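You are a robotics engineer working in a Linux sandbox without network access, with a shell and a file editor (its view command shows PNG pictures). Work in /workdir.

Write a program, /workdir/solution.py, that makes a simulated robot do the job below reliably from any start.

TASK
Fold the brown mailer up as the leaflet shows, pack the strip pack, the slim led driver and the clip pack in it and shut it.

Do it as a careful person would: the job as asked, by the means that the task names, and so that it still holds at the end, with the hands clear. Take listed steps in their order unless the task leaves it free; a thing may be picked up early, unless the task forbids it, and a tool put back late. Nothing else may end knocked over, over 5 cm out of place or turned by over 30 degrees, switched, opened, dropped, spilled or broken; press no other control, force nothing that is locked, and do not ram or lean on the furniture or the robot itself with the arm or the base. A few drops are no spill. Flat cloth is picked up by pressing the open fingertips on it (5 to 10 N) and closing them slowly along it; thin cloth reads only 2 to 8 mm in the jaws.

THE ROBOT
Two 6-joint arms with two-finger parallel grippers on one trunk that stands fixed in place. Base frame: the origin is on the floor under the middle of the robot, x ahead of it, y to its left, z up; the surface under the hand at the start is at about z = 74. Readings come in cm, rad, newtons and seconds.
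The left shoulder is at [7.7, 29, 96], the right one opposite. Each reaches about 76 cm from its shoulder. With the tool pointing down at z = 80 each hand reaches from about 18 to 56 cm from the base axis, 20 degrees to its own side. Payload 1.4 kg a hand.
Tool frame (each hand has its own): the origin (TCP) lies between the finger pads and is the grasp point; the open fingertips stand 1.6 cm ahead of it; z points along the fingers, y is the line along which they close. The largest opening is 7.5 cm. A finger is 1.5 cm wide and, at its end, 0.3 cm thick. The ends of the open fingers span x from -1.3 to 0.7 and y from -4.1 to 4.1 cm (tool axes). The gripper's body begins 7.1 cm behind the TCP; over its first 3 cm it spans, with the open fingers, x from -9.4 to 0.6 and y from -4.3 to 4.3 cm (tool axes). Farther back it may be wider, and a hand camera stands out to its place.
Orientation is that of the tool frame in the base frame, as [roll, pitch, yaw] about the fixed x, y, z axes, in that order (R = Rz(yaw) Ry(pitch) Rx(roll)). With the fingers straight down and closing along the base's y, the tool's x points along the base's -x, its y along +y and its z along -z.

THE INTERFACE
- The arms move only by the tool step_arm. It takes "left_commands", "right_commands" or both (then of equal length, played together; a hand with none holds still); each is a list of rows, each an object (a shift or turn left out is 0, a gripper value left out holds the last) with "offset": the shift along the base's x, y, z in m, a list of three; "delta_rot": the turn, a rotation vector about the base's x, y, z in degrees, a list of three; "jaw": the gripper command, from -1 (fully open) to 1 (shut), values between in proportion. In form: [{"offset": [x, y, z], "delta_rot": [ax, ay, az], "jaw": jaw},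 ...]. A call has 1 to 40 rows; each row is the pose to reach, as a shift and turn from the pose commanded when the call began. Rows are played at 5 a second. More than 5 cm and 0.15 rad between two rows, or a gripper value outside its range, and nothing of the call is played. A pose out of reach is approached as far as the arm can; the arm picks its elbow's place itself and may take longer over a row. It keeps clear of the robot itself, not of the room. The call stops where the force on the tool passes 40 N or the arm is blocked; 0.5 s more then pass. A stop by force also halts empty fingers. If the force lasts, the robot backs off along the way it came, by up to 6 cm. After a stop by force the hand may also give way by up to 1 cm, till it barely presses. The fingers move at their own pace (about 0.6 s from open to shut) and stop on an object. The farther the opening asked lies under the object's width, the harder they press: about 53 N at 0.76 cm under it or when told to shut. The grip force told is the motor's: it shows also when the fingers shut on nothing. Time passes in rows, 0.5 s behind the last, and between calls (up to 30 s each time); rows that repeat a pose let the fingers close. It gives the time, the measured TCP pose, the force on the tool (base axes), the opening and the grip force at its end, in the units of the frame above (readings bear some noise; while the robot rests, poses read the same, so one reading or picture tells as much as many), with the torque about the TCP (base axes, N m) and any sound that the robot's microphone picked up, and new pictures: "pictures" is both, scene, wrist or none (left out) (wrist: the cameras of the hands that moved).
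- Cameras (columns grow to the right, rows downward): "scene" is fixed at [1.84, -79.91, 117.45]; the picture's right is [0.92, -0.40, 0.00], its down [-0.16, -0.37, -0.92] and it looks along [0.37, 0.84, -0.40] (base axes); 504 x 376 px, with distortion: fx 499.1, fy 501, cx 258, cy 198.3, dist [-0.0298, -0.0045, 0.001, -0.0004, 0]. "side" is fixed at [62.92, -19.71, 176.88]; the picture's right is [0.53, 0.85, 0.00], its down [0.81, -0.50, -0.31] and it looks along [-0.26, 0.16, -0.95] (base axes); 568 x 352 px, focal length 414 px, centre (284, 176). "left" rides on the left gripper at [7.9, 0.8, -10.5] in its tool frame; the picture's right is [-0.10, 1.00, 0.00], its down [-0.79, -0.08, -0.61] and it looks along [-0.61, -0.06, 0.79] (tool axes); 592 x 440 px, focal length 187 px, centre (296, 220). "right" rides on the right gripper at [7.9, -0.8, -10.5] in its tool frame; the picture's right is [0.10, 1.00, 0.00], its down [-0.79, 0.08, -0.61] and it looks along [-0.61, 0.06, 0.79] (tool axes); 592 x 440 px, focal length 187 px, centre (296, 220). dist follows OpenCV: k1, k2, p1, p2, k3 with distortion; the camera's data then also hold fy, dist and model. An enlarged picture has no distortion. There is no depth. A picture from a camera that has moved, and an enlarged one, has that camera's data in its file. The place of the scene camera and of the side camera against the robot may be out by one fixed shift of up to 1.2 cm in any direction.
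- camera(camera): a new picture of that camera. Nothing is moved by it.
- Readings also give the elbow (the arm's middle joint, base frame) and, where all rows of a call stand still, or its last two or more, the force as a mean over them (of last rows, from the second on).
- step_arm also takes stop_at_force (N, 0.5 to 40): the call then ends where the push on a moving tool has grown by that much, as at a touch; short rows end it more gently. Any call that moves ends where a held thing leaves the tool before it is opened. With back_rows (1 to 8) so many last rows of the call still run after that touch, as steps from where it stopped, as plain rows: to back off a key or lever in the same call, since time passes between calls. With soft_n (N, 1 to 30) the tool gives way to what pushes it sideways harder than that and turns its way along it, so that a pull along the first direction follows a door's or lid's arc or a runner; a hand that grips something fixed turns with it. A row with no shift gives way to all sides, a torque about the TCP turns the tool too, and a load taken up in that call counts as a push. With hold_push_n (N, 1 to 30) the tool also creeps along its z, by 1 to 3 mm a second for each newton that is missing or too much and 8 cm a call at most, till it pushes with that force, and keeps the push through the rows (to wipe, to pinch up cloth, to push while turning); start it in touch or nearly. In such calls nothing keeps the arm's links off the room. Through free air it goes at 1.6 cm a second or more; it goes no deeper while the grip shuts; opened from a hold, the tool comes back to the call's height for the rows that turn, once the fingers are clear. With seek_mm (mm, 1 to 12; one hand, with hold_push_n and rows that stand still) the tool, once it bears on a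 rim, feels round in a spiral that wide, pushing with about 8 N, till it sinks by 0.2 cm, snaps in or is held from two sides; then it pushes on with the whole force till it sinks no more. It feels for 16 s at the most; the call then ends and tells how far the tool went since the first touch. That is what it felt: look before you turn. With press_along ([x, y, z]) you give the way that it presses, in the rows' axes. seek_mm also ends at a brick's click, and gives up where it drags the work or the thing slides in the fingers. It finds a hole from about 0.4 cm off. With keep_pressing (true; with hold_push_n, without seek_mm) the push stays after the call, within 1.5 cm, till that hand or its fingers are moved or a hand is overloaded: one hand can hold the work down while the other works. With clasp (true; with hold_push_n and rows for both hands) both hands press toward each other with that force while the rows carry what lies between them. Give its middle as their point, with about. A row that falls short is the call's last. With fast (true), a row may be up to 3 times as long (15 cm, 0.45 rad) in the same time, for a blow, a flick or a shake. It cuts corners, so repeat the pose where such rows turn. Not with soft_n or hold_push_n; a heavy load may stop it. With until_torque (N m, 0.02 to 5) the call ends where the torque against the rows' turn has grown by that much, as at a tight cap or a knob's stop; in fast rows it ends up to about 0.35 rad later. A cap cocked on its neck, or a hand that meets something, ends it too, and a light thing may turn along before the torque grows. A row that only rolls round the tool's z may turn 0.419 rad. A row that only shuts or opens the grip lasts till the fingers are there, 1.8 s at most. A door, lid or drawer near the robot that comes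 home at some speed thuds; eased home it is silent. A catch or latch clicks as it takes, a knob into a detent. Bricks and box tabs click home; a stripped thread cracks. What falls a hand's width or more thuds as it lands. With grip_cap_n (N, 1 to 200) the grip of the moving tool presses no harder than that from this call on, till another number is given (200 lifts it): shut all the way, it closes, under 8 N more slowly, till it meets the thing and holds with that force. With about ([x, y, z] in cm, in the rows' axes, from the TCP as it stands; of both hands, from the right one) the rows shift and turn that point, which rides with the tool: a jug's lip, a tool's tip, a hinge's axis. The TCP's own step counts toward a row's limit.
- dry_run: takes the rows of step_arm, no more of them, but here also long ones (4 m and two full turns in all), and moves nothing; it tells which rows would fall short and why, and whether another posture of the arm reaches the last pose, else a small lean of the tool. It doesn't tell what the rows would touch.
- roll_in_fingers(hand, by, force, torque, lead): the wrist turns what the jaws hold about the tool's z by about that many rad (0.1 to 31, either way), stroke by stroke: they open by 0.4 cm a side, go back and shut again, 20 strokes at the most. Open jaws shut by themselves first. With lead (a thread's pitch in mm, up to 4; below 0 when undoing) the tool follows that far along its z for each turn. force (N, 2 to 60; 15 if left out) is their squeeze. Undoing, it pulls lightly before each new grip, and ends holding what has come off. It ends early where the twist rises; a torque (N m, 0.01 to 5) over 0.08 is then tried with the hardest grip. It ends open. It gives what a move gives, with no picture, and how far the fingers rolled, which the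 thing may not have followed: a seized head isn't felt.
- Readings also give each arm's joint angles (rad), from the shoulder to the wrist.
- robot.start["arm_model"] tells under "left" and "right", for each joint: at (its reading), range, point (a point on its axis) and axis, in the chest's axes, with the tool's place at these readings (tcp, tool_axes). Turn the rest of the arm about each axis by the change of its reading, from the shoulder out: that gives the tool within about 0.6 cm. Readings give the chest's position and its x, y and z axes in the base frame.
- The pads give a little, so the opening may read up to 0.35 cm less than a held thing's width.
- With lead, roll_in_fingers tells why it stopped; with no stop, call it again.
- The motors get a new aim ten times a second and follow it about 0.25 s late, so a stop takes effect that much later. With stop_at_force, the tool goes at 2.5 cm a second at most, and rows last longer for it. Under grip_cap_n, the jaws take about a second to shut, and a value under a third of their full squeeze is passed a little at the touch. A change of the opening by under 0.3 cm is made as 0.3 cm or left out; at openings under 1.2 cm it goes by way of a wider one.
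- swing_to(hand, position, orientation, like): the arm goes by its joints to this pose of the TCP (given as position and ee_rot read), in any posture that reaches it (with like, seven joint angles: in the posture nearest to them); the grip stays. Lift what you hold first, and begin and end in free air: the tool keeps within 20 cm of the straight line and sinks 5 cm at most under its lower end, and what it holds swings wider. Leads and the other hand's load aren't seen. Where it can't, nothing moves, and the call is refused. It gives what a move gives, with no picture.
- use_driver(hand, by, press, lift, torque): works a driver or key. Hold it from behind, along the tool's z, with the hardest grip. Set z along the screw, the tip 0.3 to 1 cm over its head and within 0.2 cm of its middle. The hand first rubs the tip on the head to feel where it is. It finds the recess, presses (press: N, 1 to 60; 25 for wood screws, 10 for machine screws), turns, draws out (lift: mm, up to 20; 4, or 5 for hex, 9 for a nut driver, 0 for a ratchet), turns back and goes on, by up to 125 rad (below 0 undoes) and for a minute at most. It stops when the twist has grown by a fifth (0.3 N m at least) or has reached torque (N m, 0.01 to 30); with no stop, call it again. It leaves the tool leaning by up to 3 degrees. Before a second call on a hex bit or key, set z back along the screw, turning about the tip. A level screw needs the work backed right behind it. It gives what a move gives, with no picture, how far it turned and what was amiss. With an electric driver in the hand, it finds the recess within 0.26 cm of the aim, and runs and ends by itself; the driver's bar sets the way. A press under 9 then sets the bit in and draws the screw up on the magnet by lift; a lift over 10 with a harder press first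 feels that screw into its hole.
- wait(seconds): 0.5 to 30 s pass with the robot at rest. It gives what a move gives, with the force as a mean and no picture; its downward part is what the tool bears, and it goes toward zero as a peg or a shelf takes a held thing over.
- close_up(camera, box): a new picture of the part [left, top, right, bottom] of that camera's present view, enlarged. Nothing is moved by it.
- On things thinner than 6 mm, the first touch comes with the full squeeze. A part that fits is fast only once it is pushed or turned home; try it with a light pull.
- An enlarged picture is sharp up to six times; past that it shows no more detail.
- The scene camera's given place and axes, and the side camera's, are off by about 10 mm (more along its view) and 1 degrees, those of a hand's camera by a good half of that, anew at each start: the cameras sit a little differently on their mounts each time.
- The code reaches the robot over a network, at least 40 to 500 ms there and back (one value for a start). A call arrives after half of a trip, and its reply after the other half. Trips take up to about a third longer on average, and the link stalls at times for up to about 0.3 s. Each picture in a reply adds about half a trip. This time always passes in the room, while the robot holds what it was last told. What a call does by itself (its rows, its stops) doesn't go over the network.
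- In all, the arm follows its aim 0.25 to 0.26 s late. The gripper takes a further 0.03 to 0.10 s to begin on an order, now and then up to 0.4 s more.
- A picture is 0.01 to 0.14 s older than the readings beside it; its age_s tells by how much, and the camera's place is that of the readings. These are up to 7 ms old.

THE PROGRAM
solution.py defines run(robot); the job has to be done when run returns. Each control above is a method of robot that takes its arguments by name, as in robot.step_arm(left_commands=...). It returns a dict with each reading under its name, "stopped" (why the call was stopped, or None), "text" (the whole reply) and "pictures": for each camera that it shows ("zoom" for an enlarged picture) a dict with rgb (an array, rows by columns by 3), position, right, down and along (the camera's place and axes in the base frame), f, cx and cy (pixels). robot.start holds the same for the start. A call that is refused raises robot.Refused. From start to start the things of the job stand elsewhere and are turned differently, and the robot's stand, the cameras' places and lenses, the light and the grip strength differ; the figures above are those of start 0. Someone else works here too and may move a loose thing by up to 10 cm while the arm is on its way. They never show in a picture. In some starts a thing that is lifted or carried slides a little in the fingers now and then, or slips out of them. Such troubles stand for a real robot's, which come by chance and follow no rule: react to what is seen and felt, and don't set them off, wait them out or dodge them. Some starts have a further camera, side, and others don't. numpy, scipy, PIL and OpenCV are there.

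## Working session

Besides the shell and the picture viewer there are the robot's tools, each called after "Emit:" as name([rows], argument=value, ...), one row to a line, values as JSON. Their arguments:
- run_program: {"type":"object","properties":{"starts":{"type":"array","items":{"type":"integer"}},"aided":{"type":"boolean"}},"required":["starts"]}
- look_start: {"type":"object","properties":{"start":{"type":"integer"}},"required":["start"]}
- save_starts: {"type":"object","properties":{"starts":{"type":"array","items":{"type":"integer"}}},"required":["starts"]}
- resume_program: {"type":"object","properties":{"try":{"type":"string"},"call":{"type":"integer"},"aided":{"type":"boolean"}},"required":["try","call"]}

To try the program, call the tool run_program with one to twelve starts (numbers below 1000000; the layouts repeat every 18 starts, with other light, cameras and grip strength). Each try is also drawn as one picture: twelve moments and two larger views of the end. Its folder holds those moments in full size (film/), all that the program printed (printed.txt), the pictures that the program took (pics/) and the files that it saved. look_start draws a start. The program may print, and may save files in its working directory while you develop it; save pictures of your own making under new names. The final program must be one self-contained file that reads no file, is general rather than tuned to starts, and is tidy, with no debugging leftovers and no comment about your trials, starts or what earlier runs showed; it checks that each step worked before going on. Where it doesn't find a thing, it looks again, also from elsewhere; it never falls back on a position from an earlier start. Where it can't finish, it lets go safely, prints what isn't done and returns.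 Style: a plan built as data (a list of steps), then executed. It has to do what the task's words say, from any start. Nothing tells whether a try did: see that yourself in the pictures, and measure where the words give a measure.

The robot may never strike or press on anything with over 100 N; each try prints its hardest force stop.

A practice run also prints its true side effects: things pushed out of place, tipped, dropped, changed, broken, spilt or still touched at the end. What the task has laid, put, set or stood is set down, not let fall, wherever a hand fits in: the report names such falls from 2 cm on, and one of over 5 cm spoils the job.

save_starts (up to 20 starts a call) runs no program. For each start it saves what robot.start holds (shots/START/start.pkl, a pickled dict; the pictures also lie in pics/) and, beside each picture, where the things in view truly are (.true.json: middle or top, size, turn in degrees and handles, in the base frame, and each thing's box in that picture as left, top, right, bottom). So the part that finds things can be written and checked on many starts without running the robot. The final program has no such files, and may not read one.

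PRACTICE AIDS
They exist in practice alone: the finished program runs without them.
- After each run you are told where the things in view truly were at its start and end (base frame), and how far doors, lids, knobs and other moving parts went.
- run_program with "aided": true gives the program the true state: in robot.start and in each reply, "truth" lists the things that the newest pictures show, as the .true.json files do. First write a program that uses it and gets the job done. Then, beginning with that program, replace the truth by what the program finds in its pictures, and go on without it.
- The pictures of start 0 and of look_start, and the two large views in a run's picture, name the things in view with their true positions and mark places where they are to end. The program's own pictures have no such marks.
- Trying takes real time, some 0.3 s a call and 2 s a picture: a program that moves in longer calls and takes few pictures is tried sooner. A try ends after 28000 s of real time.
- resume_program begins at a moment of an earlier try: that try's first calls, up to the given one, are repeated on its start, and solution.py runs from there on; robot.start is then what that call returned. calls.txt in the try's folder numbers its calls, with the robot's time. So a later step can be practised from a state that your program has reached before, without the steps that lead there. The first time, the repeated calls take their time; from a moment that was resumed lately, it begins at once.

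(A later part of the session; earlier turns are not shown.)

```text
truly, parts that move: brown mailer right outer wall turns from 90 (shut) to 0 (open) degrees: -0 at the start, -0 to 90.4 on the way, 89.6 at the end; brown mailer right front ear turns from 90 (shut) to 0 (open) degrees: -0 at the start, -0 to 172 on the way, 89.5 at the end; brown mailer right wall top turns from 90 (shut) to 0 (open) degrees: 0 at the start, 0 to 99.5 on the way, 92.4 at the end; brown mailer front wall turns from 90 (shut) to 0 (open) degrees: 0 at the start, 0 to 90.1 on the way, 89.2 at the end; brown mailer right back ear turns from 90 (shut) to 0 (open) degrees: 0 at the start, -78.7 to 172 on the way, 89.5 at the end; brown mailer left inner wall turns from 90 (shut) to 0 (open) degrees: 0 at the start, 0 to 99.1 on the way, 87.8 at the end; brown mailer right inner wall turns from 90 (shut) to 0 (open) degrees: 0 at the start, 0 to 101.4 on the way, 87 at the end; brown mailer left wall top turns from 90 (shut) to 0 (open) degrees: 0 at the start, 0 to 99.7 on the way, 91.6 at the end

start 333011: the program ran to its end; ended at 442 s after 249 calls; force stops 1, the hardest at 40 N; side effects: none; picture: runs/110_start333011/film.png
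truly, at the start (base frame, cm): brown mailer middle [44.4, -2.1, 74.1], turned -95.0 degrees; strip pack middle [66.2, -40.0, 74.8], turned -24.0 degrees; brown mailer inside top [44.8, -2.2, 74.3], turned -95.0 degrees; slim led driver middle [58.8, 32.2, 74.9], turned 102.0 degrees; clip pack middle [37.5, 28.7, 74.8], turned 4.0 degrees; brown mailer right front ear middle [34.2, -13.4, 74.1], turned to -0.0 degrees (shut 90.0, open 0.0); brown mailer right outer wall middle [43.2, -15.3, 74.1], turned to -0.0 degrees (shut 90.0, open 0.0); brown mailer front wall middle [35.2, -1.3, 74.1], turned to 0.0 degrees (shut 90.0, open 0.0); brown mailer left front ear middle [36.3, 10.7, 74.1], turned to -0.0 degrees (shut 90.0, open 0.0); brown mailer right wall top middle [42.9, -18.9, 74.1], turned to 0.0 degrees (shut 90.0, open 0.0); brown mailer right inner wall middle [42.6, -22.6, 74.1], turned to 0.0 degrees (shut 90.0, open 0.0); brown mailer left inner wall middle [46.1, 18.3, 74.1], turned to 0.0 degrees (shut 90.0, open 0.0); brown mailer left wall top middle [45.8, 14.7, 74.1], turned to 0.0 degrees (shut 90.0, open 0.0); brown mailer left outer wall middle [45.5, 11.0, 74.1], turned to -0.0 degrees (shut 90.0, open 0.0); brown mailer right back ear middle [52.4, -15.0, 74.1], turned to 0.0 degrees (shut 90.0, open 0.0); brown mailer left back ear middle [54.5, 9.2, 74.1], turned to 0.0 degrees (shut 90.0, open 0.0)
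truly, at the end (base frame, cm): brown mailer middle [40.6, 1.7, 74.1], turned -88.0 degrees; strip pack middle [38.6, -36.3, 74.8], turned 1.0 degrees; brown mailer inside top [41.0, 1.7, 74.3], turned -88.0 degrees; slim led driver middle [40.0, 35.9, 74.9], turned 2.0 degrees; clip pack middle [39.5, 43.8, 74.8], turned 1.0 degrees; brown mailer left front ear middle [37.0, 11.0, 77.4], turned to 91.4 degrees (shut 90.0, open 0.0); brown mailer right wall top middle [40.9, -7.8, 80.9], turned to 80.7 degrees (shut 90.0, open 0.0); brown mailer right front ear middle [37.5, -7.9, 77.4], turned to 89.5 degrees (shut 90.0, open 0.0); brown mailer right inner wall middle [40.8, -7.5, 77.7], turned to 98.6 degrees (shut 90.0, open 0.0); brown mailer right outer wall middle [40.9, -8.2, 77.5], turned to 89.6 degrees (shut 90.0, open 0.0); brown mailer left back ear middle [43.7, 11.2, 77.5], turned to 90.3 degrees (shut 90.0, open 0.0); brown mailer front wall middle [34.6, 1.5, 77.5], turned to 88.6 degrees (shut 90.0, open 0.0); brown mailer right back ear middle [44.2, -7.7, 77.5], turned to 89.5 degrees (shut 90.0, open 0.0); brown mailer left outer wall middle [40.2, 14.9, 74.2], turned to 0.6 degrees (shut 90.0, open 0.0); brown mailer right lid wing middle [47.2, -9.3, 86.6], turned to 0.0 degrees (shut 90.0, open 0.0); brown mailer left lid wing middle [46.6, 13.0, 86.6], turned to 0.0 degrees (shut 90.0, open 0.0)
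truly, parts that move: brown mailer right front ear turns from 90 (shut) to 0 (open) degrees: -0 at the start, -0 to 172 on the way, 89.5 at the end; brown mailer right outer wall turns from 90 (shut) to 0 (open) degrees: -0 at the start, -0.1 to 90.4 on the way, 89.6 at the end; brown mailer front wall turns from 90 (shut) to 0 (open) degrees: 0 at the start, 0 to 90.5 on the way, 88.6 at the end; brown mailer left front ear turns from 90 (shut) to 0 (open) degrees: -0 at the start, -0 to 172 on the way, 91.4 at the end; brown mailer right wall top turns from 90 (shut) to 0 (open) degrees: 0 at the start, 0 to 99.6 on the way, 80.7 at the end; brown mailer right inner wall turns from 90 (shut) to 0 (open) degrees: 0 at the start, 0 to 102.5 on the way, 98.6 at the end; brown mailer left inner wall turns from 90 (shut) to 0 (open) degrees: 0 at the start, -0.1 to 0 on the way, -0.1 at the end; brown mailer left wall top turns from 90 (shut) to 0 (open) degrees: 0 at the start, 0 to 0.1 on the way, -0 at the end
Stopped, because stopped in row 6 (left hand): the force on the tool passed its limit at 40 N (the readings are from after the stop); the commanded pose is now the measured one. Not done: lock the right side, hold the right side, lift the left side, lock the left side, let go of the box, pack the strip pack, pack the slim led driver, pack the clip pack, make way for the wings, hold the lid, fold the tuck flap, fold the wings, shut the lid, withdraw
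```

```bash
cd /workdir && cmp solution.py /tmp/solution_110.py && echo same; ls runs/110_start333011; tail -30 runs/110_start333011/calls.txt | cut -c1-260; cat runs/110_start333011/printed.txt
```

```text
same
calls.txt
film
film.png
pics
printed.txt
solution.py
220 384.1 s step_arm
221 384.5 s camera
222 384.7 s camera
223 387.4 s step_arm
224 389.2 s step_arm
225 390.7 s step_arm
226 392.0 s step_arm
227 393.2 s step_arm
228 396.7 s step_arm
229 396.9 s camera
230 397.1 s camera
231 400.0 s step_arm
232 404.0 s step_arm
233 405.6 s step_arm
234 408.5 s step_arm
235 411.8 s step_arm
236 413.3 s step_arm
237 413.4 s camera
238 413.7 s camera
239 417.3 s step_arm
240 420.8 s step_arm
241 423.7 s step_arm
242 425.9 s step_arm
243 427.4 s step_arm
244 428.7 s step_arm
245 430.8 s step_arm
246 432.4 s step_arm
247 436.3 s step_arm
248 437.8 s step_arm
249 441.7 s step_arm
Stopped, because stopped in row 6 (left hand): the force on the tool passed its limit at 40 N (the readings are from after the stop); the commanded pose is now the measured one. Not done: lock the right side, hold the right side, lift the left side, lock the left side, let go of the box, pack the strip pack, pack the slim led driver, pack the clip pack, make way for the wings, hold the lid, fold the tuck flap, fold the wings, shut the lid, withdraw
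```

```bash
cd /workdir && cat src/d_job.py
```

```text
# ------------------------------------------------------------------------- moving the hands

OPEN = 7.5


class Job:
    """The robot's two hands, and what is known of the mailer and the things to pack."""

    def __init__(self, robot):
        self.robot, self.reading = robot, robot.start
        self.aims = {hand: self.read(hand) for hand in SIDE}
        self.arms = {hand: Arm(hand, inverse(self.read(hand)) @ View(robot.start['pictures'][hand]).pose)
                     for hand in SIDE}
        self.place = flat(35, 0, 0)
        self.angles = dict.fromkeys(PANELS, 0.0)
        self.things, self.packed = {}, set()
        self.first_hand = 'left'
        self.heard = ''

    def call(self, control, **arguments):
        reply = getattr(self.robot, control)(**arguments)
        if 'left_position' in reply:
            self.reading = reply
        self.heard += ' '.join(re.findall('heard: (.*)', reply['text']))
        return reply

    def read(self, hand):
        axes = Rotation.from_euler('xyz', self.reading[hand + '_ee_rot']).as_matrix()
        return pose(self.reading[hand + '_position'], axes)

    def width(self, hand):
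        return self.reading[hand + '_width']

    def to_room(self, hand, frame):
        return self.place @ mirrored(hand, frame)

    def from_room(self, hand, frame):
        return mirrored(hand, inverse(self.place) @ frame)

    def true(self, hand):
        return self.arms[hand].true(self.read(hand))

    def at(self, hand):
        return self.from_room(hand, self.true(hand))

    def aim(self, hand):
        return self.from_room(hand, self.arms[hand].true(self.aims[hand]))

    def margin(self, hand, poses):
        return min(self.arms[hand].margin(self.to_room(hand, frame)) for frame in poses)

    def pushing(self, hand, frame, force, part=FINGER_END):
        """The aim that makes a part of the tool exert a force when the tool is at this pose."""
        mirror = np.array([1, SIDE[hand], 1])
        force = self.place[:3, :3] @ (mirror * force)
        return self.from_room(hand, self.arms[hand].sprung(self.to_room(hand, frame), force, mirror * part))

    def command(self, hand, frame):
        aim = self.aims[hand]
        return {'offset': ((frame[:3, 3] - aim[:3, 3]) / 100).tolist(),
                'delta_rot': np.degrees(rotation_vector(frame[:3, :3] @ aim[:3, :3].T)).tolist()}

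    def play(self, rows, widths, **options):
        """Plays rows of poses as the robot reads them. Tells whether it stopped at a touch."""
        hitches = 0
        while any(rows.values()):
            commands = {}
            for hand, way in rows.items():
                commands[hand + '_commands'] = [self.command(hand, frame) for frame in way[:40]]
                for row, width in zip(commands[hand + '_commands'], widths.get(hand, [])):
                    row['jaw'] = float(np.clip(1 - 2 * width / OPEN, -1, 1))
            reply = self.call('step_arm', **commands, **options)
            stopped = reply['stopped'] or ''
            short = re.search(r'out of reach.*?row (\d+) \((.*?short by ([\d.]+) cm and ([\d.]+) rad)', reply['text'])
            hitches += bool(stopped or short)
            if 'now the measured one' in stopped:
                count = len(next(iter(rows.values())))
                rows = {hand: rows.get(hand, [self.aims[hand]] * count) for hand in SIDE}
            self.aims.update({hand: self.read(hand) if stopped or short else way[:40][-1]
                              for hand, way in rows.items()})
            if not stopped and not short:
                done = 40
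            elif 'as much as was asked' in stopped:
                return True
            elif 'left the tool' in stopped and hitches < 20:
                done = int(re.search(r'row (\d+)', stopped).group(1)) - 1
            elif not stopped and float(short.group(3)) < 3.5 and float(short.group(4)) < 0.12 and hitches < 8:
                done = int(short.group(1))
            else:
                raise Trouble(stopped or short.group(2))
            bridge, _ = self.lay_out({hand: way[done:done + 1] for hand, way in rows.items()}, 4)
            widths = {hand: [*np.repeat(way[done:done + 1], len(bridge[hand])), *way[done + 1:]]
                      for hand, way in widths.items()}
            rows = {hand: bridge[hand] + way[done + 1:] for hand, way in rows.items()}
        return False

    def lay_out(self, ways, step):
        """Rows from the present aims through the ways' poses, and the row at which each is reached."""
        rows, last, marks = {hand: [] for hand in ways}, dict(self.aims), []
        for goals in zip(*ways.values()):
            count = 1
            for hand, goal in zip(ways, goals):
                axes = [self.arms[hand].between(last[hand], goal, share)[:3, :3] for share in np.linspace(0, 1, 7)]
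                turn = 6 * max(np.linalg.norm(rotation_vector(b @ a.T)) for a, b in zip(axes, axes[1:]))
                distance = np.linalg.norm(goal[:3, 3] - last[hand][:3, 3])
                count = max(count, int(np.ceil(max(distance / step, turn / 0.12) - 1e-6)))
            for hand, goal in zip(ways, goals):
                rows[hand] += [self.arms[hand].between(last[hand], goal, (k + 1) / count) for k in range(count)]
                last[hand] = goal
            marks.append(len(rows[hand]) - 1)
        return rows, marks

    def reaches(self, hand, way):
        """Whether the robot would follow a way of true poses in the room."""
        rows = self.lay_out({hand: [self.arms[hand].told(frame) for frame in way]}, 4)[0][hand]
        commands = [self.command(hand, frame) for frame in rows[::-1 - len(rows) // 40][::-1]]
        return 'fall short' not in self.call('dry_run', **{hand + '_commands': commands})['text']

    def travel(self, ways, widths=None, step=2.5, hold=0, **options):
        """Leads hands through true poses in the room; a width is one for all poses or one for each."""
        ways = {hand: [self.arms[hand].told(frame) for frame in np.reshape(way, (-1, 4, 4))]
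                for hand, way in ways.items()}
        rows, marks = self.lay_out(ways, step)
        rows = {hand: way + way[-1:] * hold for hand, way in rows.items()}
        widths = {hand: np.interp(np.arange(len(rows[hand])), marks, np.broadcast_to(width, len(marks)))
                  for hand, width in (widths or {}).items() if width is not None}
        return self.play(rows, widths, **options)

    def move_both(self, ways, widths=None, **options):
        return self.travel({hand: self.to_room(hand, np.array(way)) for hand, way in ways.items()},
                           widths, **options)

    def move(self, hand, way, width=None, **options):
        return self.move_both({hand: way}, {hand: width}, **options)

    def grip(self, hand, frame, low=0.1, high=0.8):
        """Shuts the fingers at a pose, anew if they stop short of a firm grip. Tells whether they hold card."""
        self.move(hand, frame, 0, step=1, hold=2)
        for _ in range(3):
            if self.reading[hand + '_grasp_force'] < 25:
                self.move(hand, frame, self.width(hand) + 0.35, hold=1)
                self.move(hand, frame, 0, hold=2)
        return low < self.width(hand) < high

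    def let_go(self, hand, width=3, back=7):
        here = self.at(hand)
        self.move(hand, here, width, hold=2)
        self.move(hand, backed(here, back), step=3)

    def skim(self, hand, way):
        """Leads the fingers low over the table; a little higher if they catch on it."""
        for height in (0, 0.4, 0.8):
            if not self.move(hand, [shifted(frame, height * UP) for frame in way], step=1.2, stop_at_force=16):
                return

    def bear_down(self, hand, frame, force):
        """Aims ever lower under a pose till the hand presses that hard."""
        free = self.reading[hand + '_force'][2]
        for depth in np.arange(0.25, 1.7, 0.2):
            self.move(hand, shifted(frame, -depth * UP), step=1, hold=1)
            if self.reading[hand + '_force'][2] > free + force:
                return

    def settle(self, hand, frame):
        """Aims beyond a pose by what the hand lags behind; the aim's height is the pose's."""
        here, aim = self.at(hand), self.aim(hand)
        position = aim[:3, 3] + frame[:3, 3] - here[:3, 3]
        position[2] = frame[2, 3]
        self.move(hand, pose(position, frame[:3, :3] @ here[:3, :3].T @ aim[:3, :3]), step=0.6, hold=1)

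    def look(self, doubts=None, shift=1.0):
        """Measures the mailer's place, doubtful by shift, and the angles named: name -> (guesses, doubt)."""
        views = [self.view(hand) for hand in SIDE]
        self.place, self.angles = fit_mailer(views, self.place, self.angles, doubts or {}, shift)

    def view(self, hand):
        picture = self.call('camera', camera=hand)['pictures'][hand]
        view, arm = View(picture), self.arms[hand]
        view.pose = self.true(hand) @ arm.mount
        view.mark_gripper(self.true(hand), self.width(hand))
        return view
```

```bash
cd /workdir && cat src/f_fold.py
```

```text
# ----------------------------------------------------------------------- folding the walls

MIDDLE, WORK = flat(38, 0, 0), flat(40, 0, 0)  # where the back wall is raised, and where the box is made


def require(condition, trouble):
    if not condition:
        raise Trouble(trouble)


def carried(job, hand, goal, frame, share=1.0):
    """Where a pose gets to when the mailer is moved that share of the way to a goal in the room."""
    return job.from_room(hand, blend(job.place, goal, share) @ mirrored(hand, frame))


def raising(job, hand):
    """The way of a hand that raises the back wall by its ear, and brings the mailer to the middle."""
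    return [carried(job, hand, MIDDLE, low_grip(wall, 42), share) for wall, share in (
        (15, 0), (25, 0.15), (35, 0.4), (45, 0.65), (58, 0.9), (73, 1))]


def ear_margin(job, hand, skew, slant):
    """How well the hands reach all that it takes to get hold of a back ear in this way."""
    poses = [on_ear(0, 6.3), on_ear(28, 7.5), on_ear(22, 9, 45, skew, 3), on_ear(5, 6.8, 45, skew, 3),
             low_grip(0, 45, slant)]
    return min(job.margin(hand, poses + raising(job, hand) * (slant == 22)), job.margin(OTHER[hand], [holder(0)]))


def first_grip(job):
    """The hand that reaches its back ear best, the skew with which it pries and the slant of its grip."""
    def merit(choice):
        hand, skew, slant = choice
        margin = ear_margin(job, *choice)
        begun = job.angles[hand + ' back ear'] > 10
        return (True, begun, slant, -abs(skew), margin) if margin > 0.11 else (False, False, 0, 0, margin)

    best = max(((hand, skew, slant) for hand in SIDE for skew in (0, 12, 24, 33) for slant in (22, 10, 0)), key=merit)
    require(merit(best)[-1] > 0.02, 'no hand reaches a back ear')
    return best


def pry_ear(job, hand, force):
    """Lifts a flat ear by pushing a fingertip against its cut edge and raising it. Tells whether it met the edge."""
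    def on_edge(ear, push, reach=5.56):
        axes = ear_panel('back', 0, ear)[:3, :3]
        return job.pushing(hand, shifted(on_ear(ear, reach), felt), axes @ [0, -push, min(2, ear / 8)], tip)

    tip, felt = finger(1, 4), np.zeros(3)
    job.move(hand, [shifted(on_ear(0, 6.7), height * UP) for height in (3, 0.6)], 4, step=1, hold=1)
    job.bear_down(hand, on_ear(0, 6.7), 4)
    felt[2] = apply(job.at(hand), tip)[2] - 0.08
    for _ in range(3):
        job.move(hand, [on_edge(0, 0, 6.7), on_edge(0, 0, 4.9), on_edge(0, force, 5.2)], step=0.4, hold=1)
        beyond = EAR_V + 5.56 - apply(job.at(hand), tip)[1]
        if beyond > -0.25:
            break
        felt[2] += 0.12  # the fingertip sticks on the table
    if beyond < 1.4:
        felt[1] = -beyond
        job.move(hand, [on_edge(ear, force) for ear in range(5, 51, 5)], step=0.4, hold=1)
    job.move(hand, [on_edge(35, 0), on_edge(28, 0, 7.5)], step=0.8)
    return beyond < 1.4


def scoop_ear(job, hand, skew, slant, low):
    """Slips the lower finger under a lifted ear at the angle low, and grips the ear."""
    def under(ear, reach, width=5.5):
        return on_ear(ear, reach, 45, skew, width)

    job.move(hand, under(15, 7.5), 5.5, step=1)
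    job.skim(hand, [under(low, 6.8), under(1.2 * low, 4.8)])
    job.move(hand, [under(25, 4.6, 4.5), under(43, 4.4, 3), under(43, 2.4, 3)], [4.5, 3, 3], step=1)
    job.move(hand, low_grip(0, 45, slant), 1.2)
    if job.grip(hand, low_grip(0, 45, slant)):
        return True
    job.let_go(hand, 3)
    return False


def take_back_ear(job):
    """One hand holds the blank down, the other gets a back ear between its fingers. Gives that hand and its slant."""
    def still_in_place(shift):
        before = job.place
        job.look({ear: ((2, 18, 34), 5)}, shift)
        return np.linalg.norm((job.place - before)[:3, 3]) < 2.5 and ear_margin(job, hand, skew, slant) > 0.02

    lows = cycle((5, 2.5, 0))
    for force in np.linspace(8, 11, 12):
        hand, skew, slant = first_grip(job)
        helper, ear, ready = OTHER[hand], hand + ' back ear', on_ear(22, 9, 45, skew, 3)
        job.move_both({hand: ready, helper: holder(10)}, {hand: 3, helper: 0}, step=4)
        if not still_in_place(2):
            continue
        job.move(helper, [holder(1.5), holder(0.7)], step=1.2, hold=1)
        lifted, taken = job.angles[ear] > 10, False
        with suppress(Trouble):
            job.bear_down(helper, holder(0), 17)
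            if not lifted:
                met_edge = pry_ear(job, hand, force)
                job.move(hand, ready, 3)
                lifted = still_in_place(1) and (job.angles[ear] > 10 or not met_edge)
            taken = lifted and scoop_ear(job, hand, skew, slant, next(lows))
        job.move(helper, shifted(job.at(helper), 11 * UP))
        if taken:
            return hand, slant
        job.move(hand, shifted(job.at(hand), [0, 1, 2]), 3)
    raise Trouble('the back ear could not be lifted')


def draw_blank_near(job, hand, slant):
    """Draws the blank to where the hand can take its ear with the slant that it needs."""
    goal = flat(min(37, job.place[0, 3]), 3 * SIDE[hand], 14 * SIDE[hand])
    job.move(hand, [carried(job, hand, goal, low_grip(4, 45, slant), share) for share in (0, 0.5, 1)], step=1.5)
    job.place = goal
    job.move(hand, low_grip(0, 33, slant), step=1)
    job.let_go(hand, 2.5)
    job.look({hand + ' back ear': (30, 8)}, shift=2)


def raise_back_wall(job):
    """One hand raises the wall by its ear, then both take the ears from above."""
    hand, slant = take_back_ear(job)
    for _ in range(2):
        if slant < 22:
            draw_blank_near(job, hand, slant)
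            hand, slant = take_back_ear(job)
    require(slant == 22, 'the blank could not be drawn near')
    helper = OTHER[hand]
    job.travel({helper: MIDDLE @ mirrored(helper, tool([-2, 22, 16], lean(-50, 18), V))}, {helper: 3}, step=4)
    job.move(hand, raising(job, hand), step=1.3, hold=1)
    job.place = MIDDLE
    job.move(helper, backed(high_grip(70, 0), 8), step=4)
    for _ in range(3):
        job.look({'back': (71, 5), 'base': (0, 2), hand + ' back ear': (40, 5)}, shift=1.5)
        wall = job.angles['back'] - job.angles['base']
        job.move(helper, [backed(high_grip(wall, 0), 4), high_grip(wall, 0)], 3, step=1.5)
        if job.grip(helper, high_grip(wall, 0)):
            break
        job.let_go(helper)
    require(job.width(helper) < 1, 'the raised back wall could not be taken over')
    job.move(hand, low_grip(wall, 35), 3, hold=3)
    job.move(hand, backed(low_grip(wall, 30), 7), step=2)
    job.move(helper, high_grip(92, 0), step=1, hold=1)
    round_ear = shifted(high_grip(90, 0), -2.1 * U)
    for width in (6, 7, 7):
        job.move(hand, backed(round_ear, 8), width, step=2)
        job.look({'back': (89, 4), 'base': (1, 2), hand + ' back ear': (32, 6)})
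        job.move(hand, round_ear, step=2)
        job.move(hand, shifted(high_grip(90, 0), -0.6 * U), 3, step=0.6)
        if job.grip(hand, high_grip(90, 0)):
            return
        job.let_go(hand, 4)
    raise Trouble('the second back ear could not be taken')


def crease_back_wall(job):
    """Bends the wall far over, so that it will stand upright by itself."""
    def bend(stages, **options):
        job.move_both({hand: [job.pushing(hand, high_grip(wall, ear), force * panel('back', {'back': wall})[:3, 2], TCP)
                              for wall, ear, force in stages] for hand in SIDE}, step=1, **options)

    goal = flat(46.5, 0, 0)
    job.move_both({hand: carried(job, hand, goal, high_grip(92, 0)) for hand in SIDE}, step=1.5, hold=1)
    job.place = goal
    job.look({'back': (90, 4), 'base': (1, 2), 'left back ear': (0, 4), 'right back ear': (0, 4)})
    bend([(110, -15, 4), (130, -40, 5), (150, -62, 7), (164, -80, 11)], hold=12)
    bend([(150, -62, 3), (130, -40, 2), (110, -15, 1), (92, 0, 0), (90, 12, 0)], hold=1)
    require(all(0.1 < job.width(hand) < 0.8 for hand in SIDE), 'a back ear slipped out')


def raise_front_wall(job):
    """The right hand tips the blank back, the left one takes the front wall from below."""
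    goal = flat(44.5, -1.5, -8)
    job.move_both({hand: carried(job, hand, goal, high_grip(88, 4)) for hand in SIDE}, step=1.5, hold=1)
    job.place = goal
    job.let_go('left', 3, 4.5)
    job.move('right', [high_grip(75, 2), high_grip(63, 0)], step=1, hold=1)
    job.move('left', tool([-2, 20, 17], lean(-80, 30), -U), 5, step=4)
    for _ in range(3):
        job.move('left', shifted(scoop(56, -13, 8, 5), 3 * V), 5, step=4)
        job.look({'base': (10, 5), 'back': (74, 5), 'front': (job.angles['front'], 8), 'left back ear': (-4, 6)})
        job.move('left', scoop(56, -13.8, 4, 5), step=1.2)
        job.skim('left', [scoop(55, -13.5, 1.1, 5), scoop(50, -10.2, 1, 5)])
        job.move('left', [scoop(50, -9.6, 2.5, 5), scoop(50, -9.6, 2.5, 2.5), scoop(50, -8.4, 2.9, 0.3)],
                 [5, 2.5, 0.9], step=0.4)
        if job.grip('left', scoop(50, -8.4, 2.9, 0.3)):
            break
        job.let_go('left', 5)
    require(job.width('left') < 0.8, 'the front wall could not be taken')
    job.move('right', high_grip(63, 0), 3, hold=2)
    job.move('right', [shifted(high_grip(63, 0), shift) for shift in ([0, 5.5, 1.5], [-4, 7, 6])], step=2)
    job.move('left', [shifted(clamp(wall), UP) for wall in (60, 75, 94)], step=1.2, hold=1)
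    require(0.1 < job.width('left') < 0.8, 'the front wall slipped out')
    job.move('left', shifted(clamp(94), -2 * UP), step=0.25, stop_at_force=7)
    job.move('right', LOOKOUT, 0, step=4)
    job.look({'base': (0, 1), 'front': (90, 4), 'back': (78, 8), 'right back ear': (-4, 6)}, shift=1.5)


def drag(job, hand):
    start = job.aim(hand)
    end = carried(job, hand, WORK, start)
    job.move(hand, [shifted(start, 0.4 * UP), shifted(end, 0.4 * UP), end], step=1.5, hold=1)
    job.place = WORK


def centre_mailer(job):
    """The hand on the front wall brings the mailer to where both hands can work on it."""
    drag(job, 'left')
    job.look({'base': (0, 1), 'front': (90, 3), 'back': (job.angles['back'], 3)}, shift=1.5)
    upright = clamp()
    upright[2, 3] = job.at('left')[2, 3] - 0.2
    job.settle('left', upright)
    job.look({'base': (0, 1), 'front': (90, 2), 'back': (job.angles['back'], 2)})


def fold_ear(job, hand, wall):
    """Sweeps an ear far round, so that it springs back to square."""
    def sweep(ear):
        return ear_sweep(wall, job.angles[wall], ear)[0]

    def push(ear):
        frame, way = ear_sweep(wall, job.angles[wall], ear)
        return job.pushing(hand, frame, max(0, 0.8 + 0.024 * ear) * way)

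    first = min(job.angles[f'{hand} {wall} ear'], 40)
    start = sweep(first - 18)
    job.move(hand, [shifted(start, [0, 7, 6]), shifted(start, [0, 3, 0.5])], 0, step=3)
    job.move(hand, [start] + [push(ear) for ear in (*np.arange(first, 100, 15), *np.linspace(110, 165, 5))],
             step=1.2, hold=2)
    job.move(hand, [sweep(ear) for ear in (140, 115, 90, 65)] + [shifted(sweep(65), [0, 3, 6])], step=2)


def fold_ears(job, hand):
    todo = ['back', 'front']
    for _ in range(3):
        for wall in todo:
            fold_ear(job, hand, wall)
        job.move(hand, LOOKOUT, step=4)
        job.look({'back': (job.angles['back'], 8), 'front': (90, 2),
                  f'{hand} back ear': (88, 30), f'{hand} front ear': (88, 30)})
        todo = [wall for wall in ('back', 'front') if job.angles[f'{hand} {wall} ear'] < 70]
        if not todo:
            return
    raise Trouble(f'a {hand} ear did not fold')


def change_hands(job, hand):
    """A hand takes the front wall over from the other, and holds it upright."""
    grip = clamp(job.angles['front'])
    for _ in range(3):
        job.move(hand, backed(grip, 7), 4, step=3)
        job.move(hand, grip, step=1.5)
        if job.grip(hand, grip):
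            break
        job.let_go(hand, 4)
    require(job.width(hand) < 0.8, 'the front wall could not be taken over')
    job.let_go(OTHER[hand])
    job.move(hand, clamp(), step=0.5)
    job.settle(hand, shifted(clamp(), -0.3 * UP))
    job.move(OTHER[hand], LOOKOUT, 0, step=4)
    job.look({'front': (90, 2), 'back': (job.angles['back'], 3)})


def hold_both_walls(job, hand):
    """Sets the back wall upright; then one grip on the overlapping ears holds both walls."""
    aim = 87
    for _ in range(4):
        if job.angles['back'] > 85:
            break
        start = behind_lid(job.angles['back'] - 8)
        job.move(hand, [shifted(backed(start, 7), [-5, 2, 1]), backed(start, 5), start], 0, step=3)
        job.move(hand, [behind_lid(80), behind_lid(aim)], step=1.2, hold=1)
        job.move(hand, [behind_lid(83), behind_lid(81), backed(behind_lid(81), 7)], step=2)
        job.move(hand, LOOKOUT, step=4)
        job.look({'back': (87, 4), 'front': (90, 2)})
        aim += min(88 - job.angles['back'], 6)
    for _ in range(3):
        job.move(hand, [shifted(BOTH_EARS, [-3, 7, 9]), shifted(BOTH_EARS, 7 * UP)], 3.5, step=3)
        job.move(hand, BOTH_EARS, step=1.5, hold=1)
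        if job.grip(hand, BOTH_EARS):
            job.let_go(OTHER[hand])
            return
        job.let_go(hand, 3.5)
    raise Trouble('the ears could not be gripped')


def rolling(job, hand, outer, fold, tilt, width, force):
    frame, way = roller(outer, fold, tilt, width)
    return job.pushing(hand, frame, force * way, (0.3, -width / 2, 1.6))


def push_side(job, hand, angles):
    job.move(hand, [rolling(job, hand, outer, 0, 50, 0, 1.2 + outer / 60) for outer in angles], 0, step=1.5, hold=1)


def bend_side(job, hand):
    """The holding hand lifts the mailer a little, so that the fingers get under the flat side."""
    helper = OTHER[hand]
    held = job.aim(helper)
    job.move_both({helper: shifted(held, 2.8 * UP), hand: under_side(27, 6)}, {hand: 0}, step=3)
    job.skim(hand, [under_side(26, 1.2), under_side(22.3, 1.2)])
    job.move_both({helper: held, hand: roller(18, 0, 50, 0)[0]}, step=1)
    push_side(job, hand, (30, 45, 60, 70))
    job.move(hand, [roller(45, 0, 50, 0)[0], *ROUND_SIDE[::-1]], step=2.5)
    job.angles.update({hand + ' top': 3, hand + ' inner': 3})


def regain_hold(job, hand):
    """Takes hold anew after card has slipped out of the hand."""
    job.let_go(hand)
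    job.move(hand, LOOKOUT, step=4)
    job.look({'front': (job.angles['front'], 5), 'back': (job.angles['back'], 3)}, shift=2)
    if job.angles[hand + ' outer'] > 80:
        hold_locked_side(job, hand)
    else:
        change_hands(job, OTHER[hand])
        hold_both_walls(job, hand)


def lift_side(job, hand):
    """Bends a side up, so that it stays off the table, and sees that the other hand still holds the walls."""
    for _ in range(5):
        job.move(hand, LOOKOUT, 0, step=4)
        job.look({'back': (job.angles['back'], 2), 'front': ((88, 54), 1), hand + ' outer': ((0, 30), 5)})
        if job.angles['front'] < 60 or job.width(OTHER[hand]) < 0.1:
            regain_hold(job, OTHER[hand])
        elif job.angles[hand + ' outer'] < 15:
            bend_side(job, hand)
        else:
            return
    raise Trouble(f'the {hand} side could not be lifted')


def roll_side(job, hand):
    """Stands the outer wall up, and rolls the inner one over the ears and down."""
    job.move(hand, ROUND_SIDE, step=3)
    push_side(job, hand, (45, 60, 75, 90))
    stages = [(20, 50, 2, 3.5), (40, 50, 4.4, 4)]
    stages += [(fold, roller_span(fold)[0], roller_span(fold)[1] + 0.4, 3) for fold in (60, 75, 90)]
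    job.move(hand, [rolling(job, hand, 90, *stage) for stage in stages], [stage[2] for stage in stages],
             step=1, hold=1)
    folds = (105, 120, 135)
    job.move(hand, [roller(90, fold, *roller_span(fold))[0] for fold in folds],
             [roller_span(fold)[1] for fold in folds], step=0.6, hold=2)
    job.move(hand, squeezer(15, 4.6, 1.6), 4.6, step=0.5)


def squeeze_side(job, hand):
    """Shuts the fingers low on both walls, so that the inner one's tabs ride over the floor."""
    for height, tilt in ((1, 0), (0.6, 12), (0.8, 20), (0.4, 6)):
        job.move(hand, squeezer(8, 4.2, height), 4.2, step=0.5)
        job.move(hand, [squeezer(4, 3, height), squeezer(2, 2, height), squeezer(tilt, 0.9, height)], [3, 2, 0.9],
                 step=0.3)
        if job.grip(hand, squeezer(0, 0.9, height), 0.6, 1.3):
            return
    raise Trouble(f'the {hand} inner wall did not roll down')


def seat_side(job, hand):
    """Draws the inner wall's tabs into their slots with a light grip, then presses them home from above."""
    for v in (9.15, 9, 9.3, 9.1, 8.9):
        on_top = tool([-0.5, v, 7.7], lean(0, 20), -U)
        job.move(hand, squeezer(0, 0.9, 1), 0, hold=3, grip_cap_n=12)
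        job.move(hand, shifted(job.aim(hand), -0.7 * UP), step=0.3, hold=2)
        job.move(hand, job.aim(hand), 3, hold=2, grip_cap_n=200)
        job.move(hand, astride(9), step=3)
        job.move(hand, shifted(on_top, UP), 0, hold=2)
        job.look()
        job.move(hand, on_top, step=1)
        job.settle(hand, on_top)
        job.move(hand, shifted(job.aim(hand), -1.9 * UP), step=0.4, hold=2)
        bears = job.at(hand)[2, 3] - job.aim(hand)[2, 3] > 0.35
        job.move(hand, shifted(on_top, 1.5 * UP))
        if bears and job.heard.count('click') >= 2:
            return
        job.move(hand, astride(9), 3, hold=1)
        job.move(hand, [astride(3), squeezer(0, 0.9, 1)], step=1.5)
        job.grip(hand, squeezer(0, 0.9, 1))
    raise Trouble(f'the {hand} tabs did not click home')


def lock_side(job, hand):
    job.heard = ''
    roll_side(job, hand)
    squeeze_side(job, hand)
    job.angles.update({'front': 88, hand + ' outer': 90, hand + ' top': 90, hand + ' inner': 90})
    seat_side(job, hand)


def grip_side(job, hand):
    job.move(hand, astride(9), 3, hold=1)
    job.move(hand, astride(3))
    return job.grip(hand, astride(3), 0.6, 1.3)


def hold_locked_side(job, hand):
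    require(grip_side(job, hand), 'the locked side could not be gripped')
    job.let_go(OTHER[hand])


def centre_box(job, lookout=LOOKOUT):
    """Looks at the box from both sides, and draws it back to the middle if it has been shifted."""
    for _ in range(4):
        job.travel({hand: WORK @ mirrored(hand, lookout) for hand in SIDE}, step=4)
        job.look({'back': (90, 2), 'front': (90, 2)})
        if np.linalg.norm((job.place - WORK)[:3, 3]) < 2.2 and abs(yaw_of(job.place)) < 6:
            return
        hand = max(SIDE, key=lambda hand: job.margin(hand, [astride(3), astride(9)]))
        if grip_side(job, hand):
            drag(job, hand)
        job.let_go(hand, 3, 8)
    raise Trouble('the box could not be brought to the middle')


def let_go_of_box(job, hand):
    job.let_go(hand, 3, 8)
    centre_box(job)
```

View /workdir/runs/110_start333011/film.png

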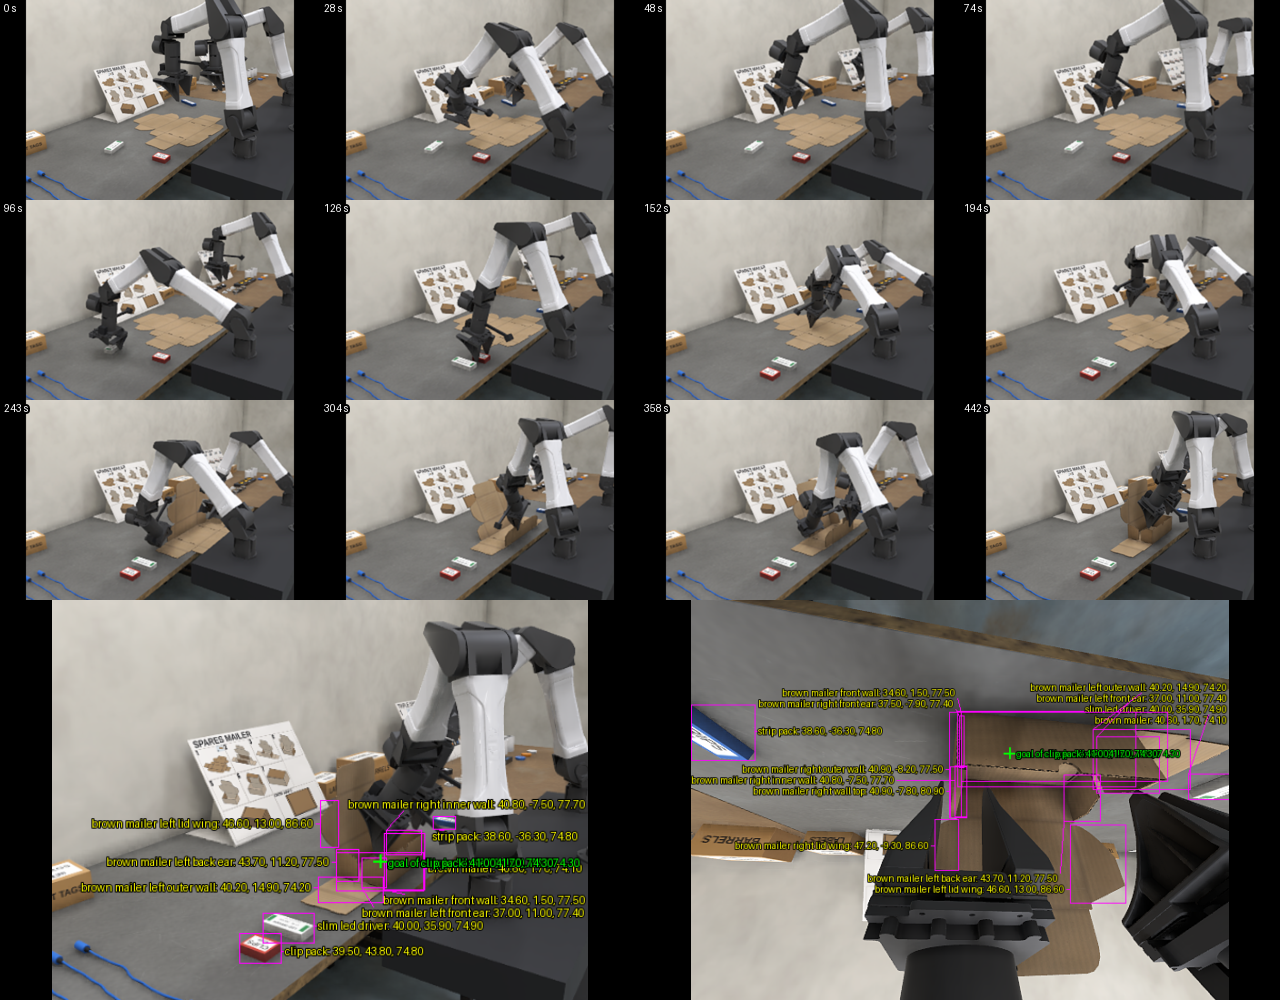

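```bash
cd /workdir && ls runs/110_start333011/pics | tail -24; ls runs/110_start333011/film; sed -n 195,250p runs/110_start333011/calls.txt | tr '\n' ';'; cat src/i_plan.py; cat build.py; ls dev
```

```text
231_left.json
231_left.png
232_right.json
232_right.png
242_left.json
242_left.png
243_right.json
243_right.png
252_left.json
252_left.png
253_right.json
253_right.png
259_left.json
259_left.png
260_right.json
260_right.png
267_left.json
267_left.png
268_right.json
268_right.png
276_left.json
276_left.png
277_right.json
277_right.png
00_0s.png
01_28s.png
02_48s.png
03_74s.png
04_96s.png
05_126s.png
06_152s.png
07_194s.png
08_243s.png
09_304s.png
10_358s.png
11_442s.png
195 333.0 s step_arm;196 333.1 s camera;197 333.4 s camera;198 337.1 s step_arm;199 338.9 s step_arm;200 340.5 s step_arm;201 341.8 s step_arm;202 343.1 s step_arm;203 343.9 s step_arm;204 345.0 s step_arm;205 348.6 s step_arm;206 348.8 s camera;207 349.1 s camera;208 352.3 s step_arm;209 358.0 s step_arm;210 360.9 s step_arm;211 363.1 s step_arm;212 369.2 s step_arm;213 371.7 s step_arm;214 374.4 s step_arm;215 374.6 s camera;216 374.8 s camera;217 377.9 s step_arm;218 380.2 s step_arm;219 382.1 s step_arm;220 384.1 s step_arm;221 384.5 s camera;222 384.7 s camera;223 387.4 s step_arm;224 389.2 s step_arm;225 390.7 s step_arm;226 392.0 s step_arm;227 393.2 s step_arm;228 396.7 s step_arm;229 396.9 s camera;230 397.1 s camera;231 400.0 s step_arm;232 404.0 s step_arm;233 405.6 s step_arm;234 408.5 s step_arm;235 411.8 s step_arm;236 413.3 s step_arm;237 413.4 s camera;238 413.7 s camera;239 417.3 s step_arm;240 420.8 s step_arm;241 423.7 s step_arm;242 425.9 s step_arm;243 427.4 s step_arm;244 428.7 s step_arm;245 430.8 s step_arm;246 432.4 s step_arm;247 436.3 s step_arm;248 437.8 s step_arm;249 441.7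 s step_arm;# --------------------------------------------------------------------------------- the plan

def withdraw(job):
    job.move_both(dict.fromkeys(SIDE, shifted(LOOKOUT, [0, 5, 3])), dict.fromkeys(SIDE, OPEN), step=4)


PLAN = [
    ('find the blank', calibrate),
    ('find the things', find_things),
    *[(f'set the {name} aside', set_aside, name) for name in THINGS],
    ('raise the back wall', raise_back_wall),
    ('crease the back wall', crease_back_wall),
    ('raise the front wall', raise_front_wall),
    ('centre the mailer', centre_mailer),
    ('fold the right ears', fold_ears, 'right'),
    ('change hands', change_hands, 'right'),
    ('fold the left ears', fold_ears, 'left'),
    ('hold both walls', hold_both_walls, 'left'),
    ('lift the right side', lift_side, 'right'),
    ('lock the right side', lock_side, 'right'),
    ('hold the right side', hold_locked_side, 'right'),
    ('lift the left side', lift_side, 'left'),
    ('lock the left side', lock_side, 'left'),
    ('let go of the box', let_go_of_box, 'right'),
    *[(f'pack the {name}', pack, name) for name in BERTHS],
    ('make way for the wings', make_way_for_wings),
    ('hold the lid', hold_lid, 'left'),
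    ('fold the tuck flap', fold_tuck, 'right'),
    ('fold the wings', fold_wings, 'right'),
    ('shut the lid', shut_lid, 'right'),
    ('withdraw', withdraw),
]


def let_go_safely(job, hand):
    """Lowers a thing that the hand carries till it touches, then opens the hand and draws it back."""
    if job.width(hand) > 2 and job.reading[hand + '_grasp_force'] > 5:
        here = job.true(hand)
        job.travel({hand: shifted(here, (TABLE + 2 - here[2, 3]) * UP)}, stop_at_force=12)
    job.travel({hand: job.true(hand)}, {hand: min(OPEN, job.width(hand) + 2.5)}, hold=3, grip_cap_n=200)
    job.travel({hand: backed(job.true(hand), 8)}, stop_at_force=20)


def run(robot):
    job = Job(robot)
    for number, (_, step, *arguments) in enumerate(PLAN):
        try:
            step(job, *arguments)
        except (Trouble, robot.Refused) as trouble:
            print(f'Stopped, because {trouble}. Not done:', ', '.join(title for title, *_ in PLAN[number:]))
            for hand in SIDE:
                with suppress(Trouble, robot.Refused):
                    let_go_safely(job, hand)
            return
"""python3 build.py [final] [KEY=value ...]: joins src/*.py into solution.py (with the dev harness unless final)"""
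import glob,sys
src=''.join(open(f).read() for f in sorted(glob.glob('/workdir/src/*.py')))
open('/workdir/dev/main.py','w').write(src)
if 'final' in sys.argv: open('/workdir/solution.py','w').write(src)
elif 'only' not in sys.argv:
    opts=dict(a.split('=',1) for a in sys.argv[1:] if '=' in a)
    open('/workdir/solution.py','w').write(src+'\n\nOPT=%r\n'%opts+open('/workdir/dev/harness.py').read())
__pycache__
calib.py
card.py
cl.py
clear.py
harness.py
kin.py
lastdefs.py
main.py
mock.py
mock2.py
mot.py
paths.py
rig.py
vw.py
```

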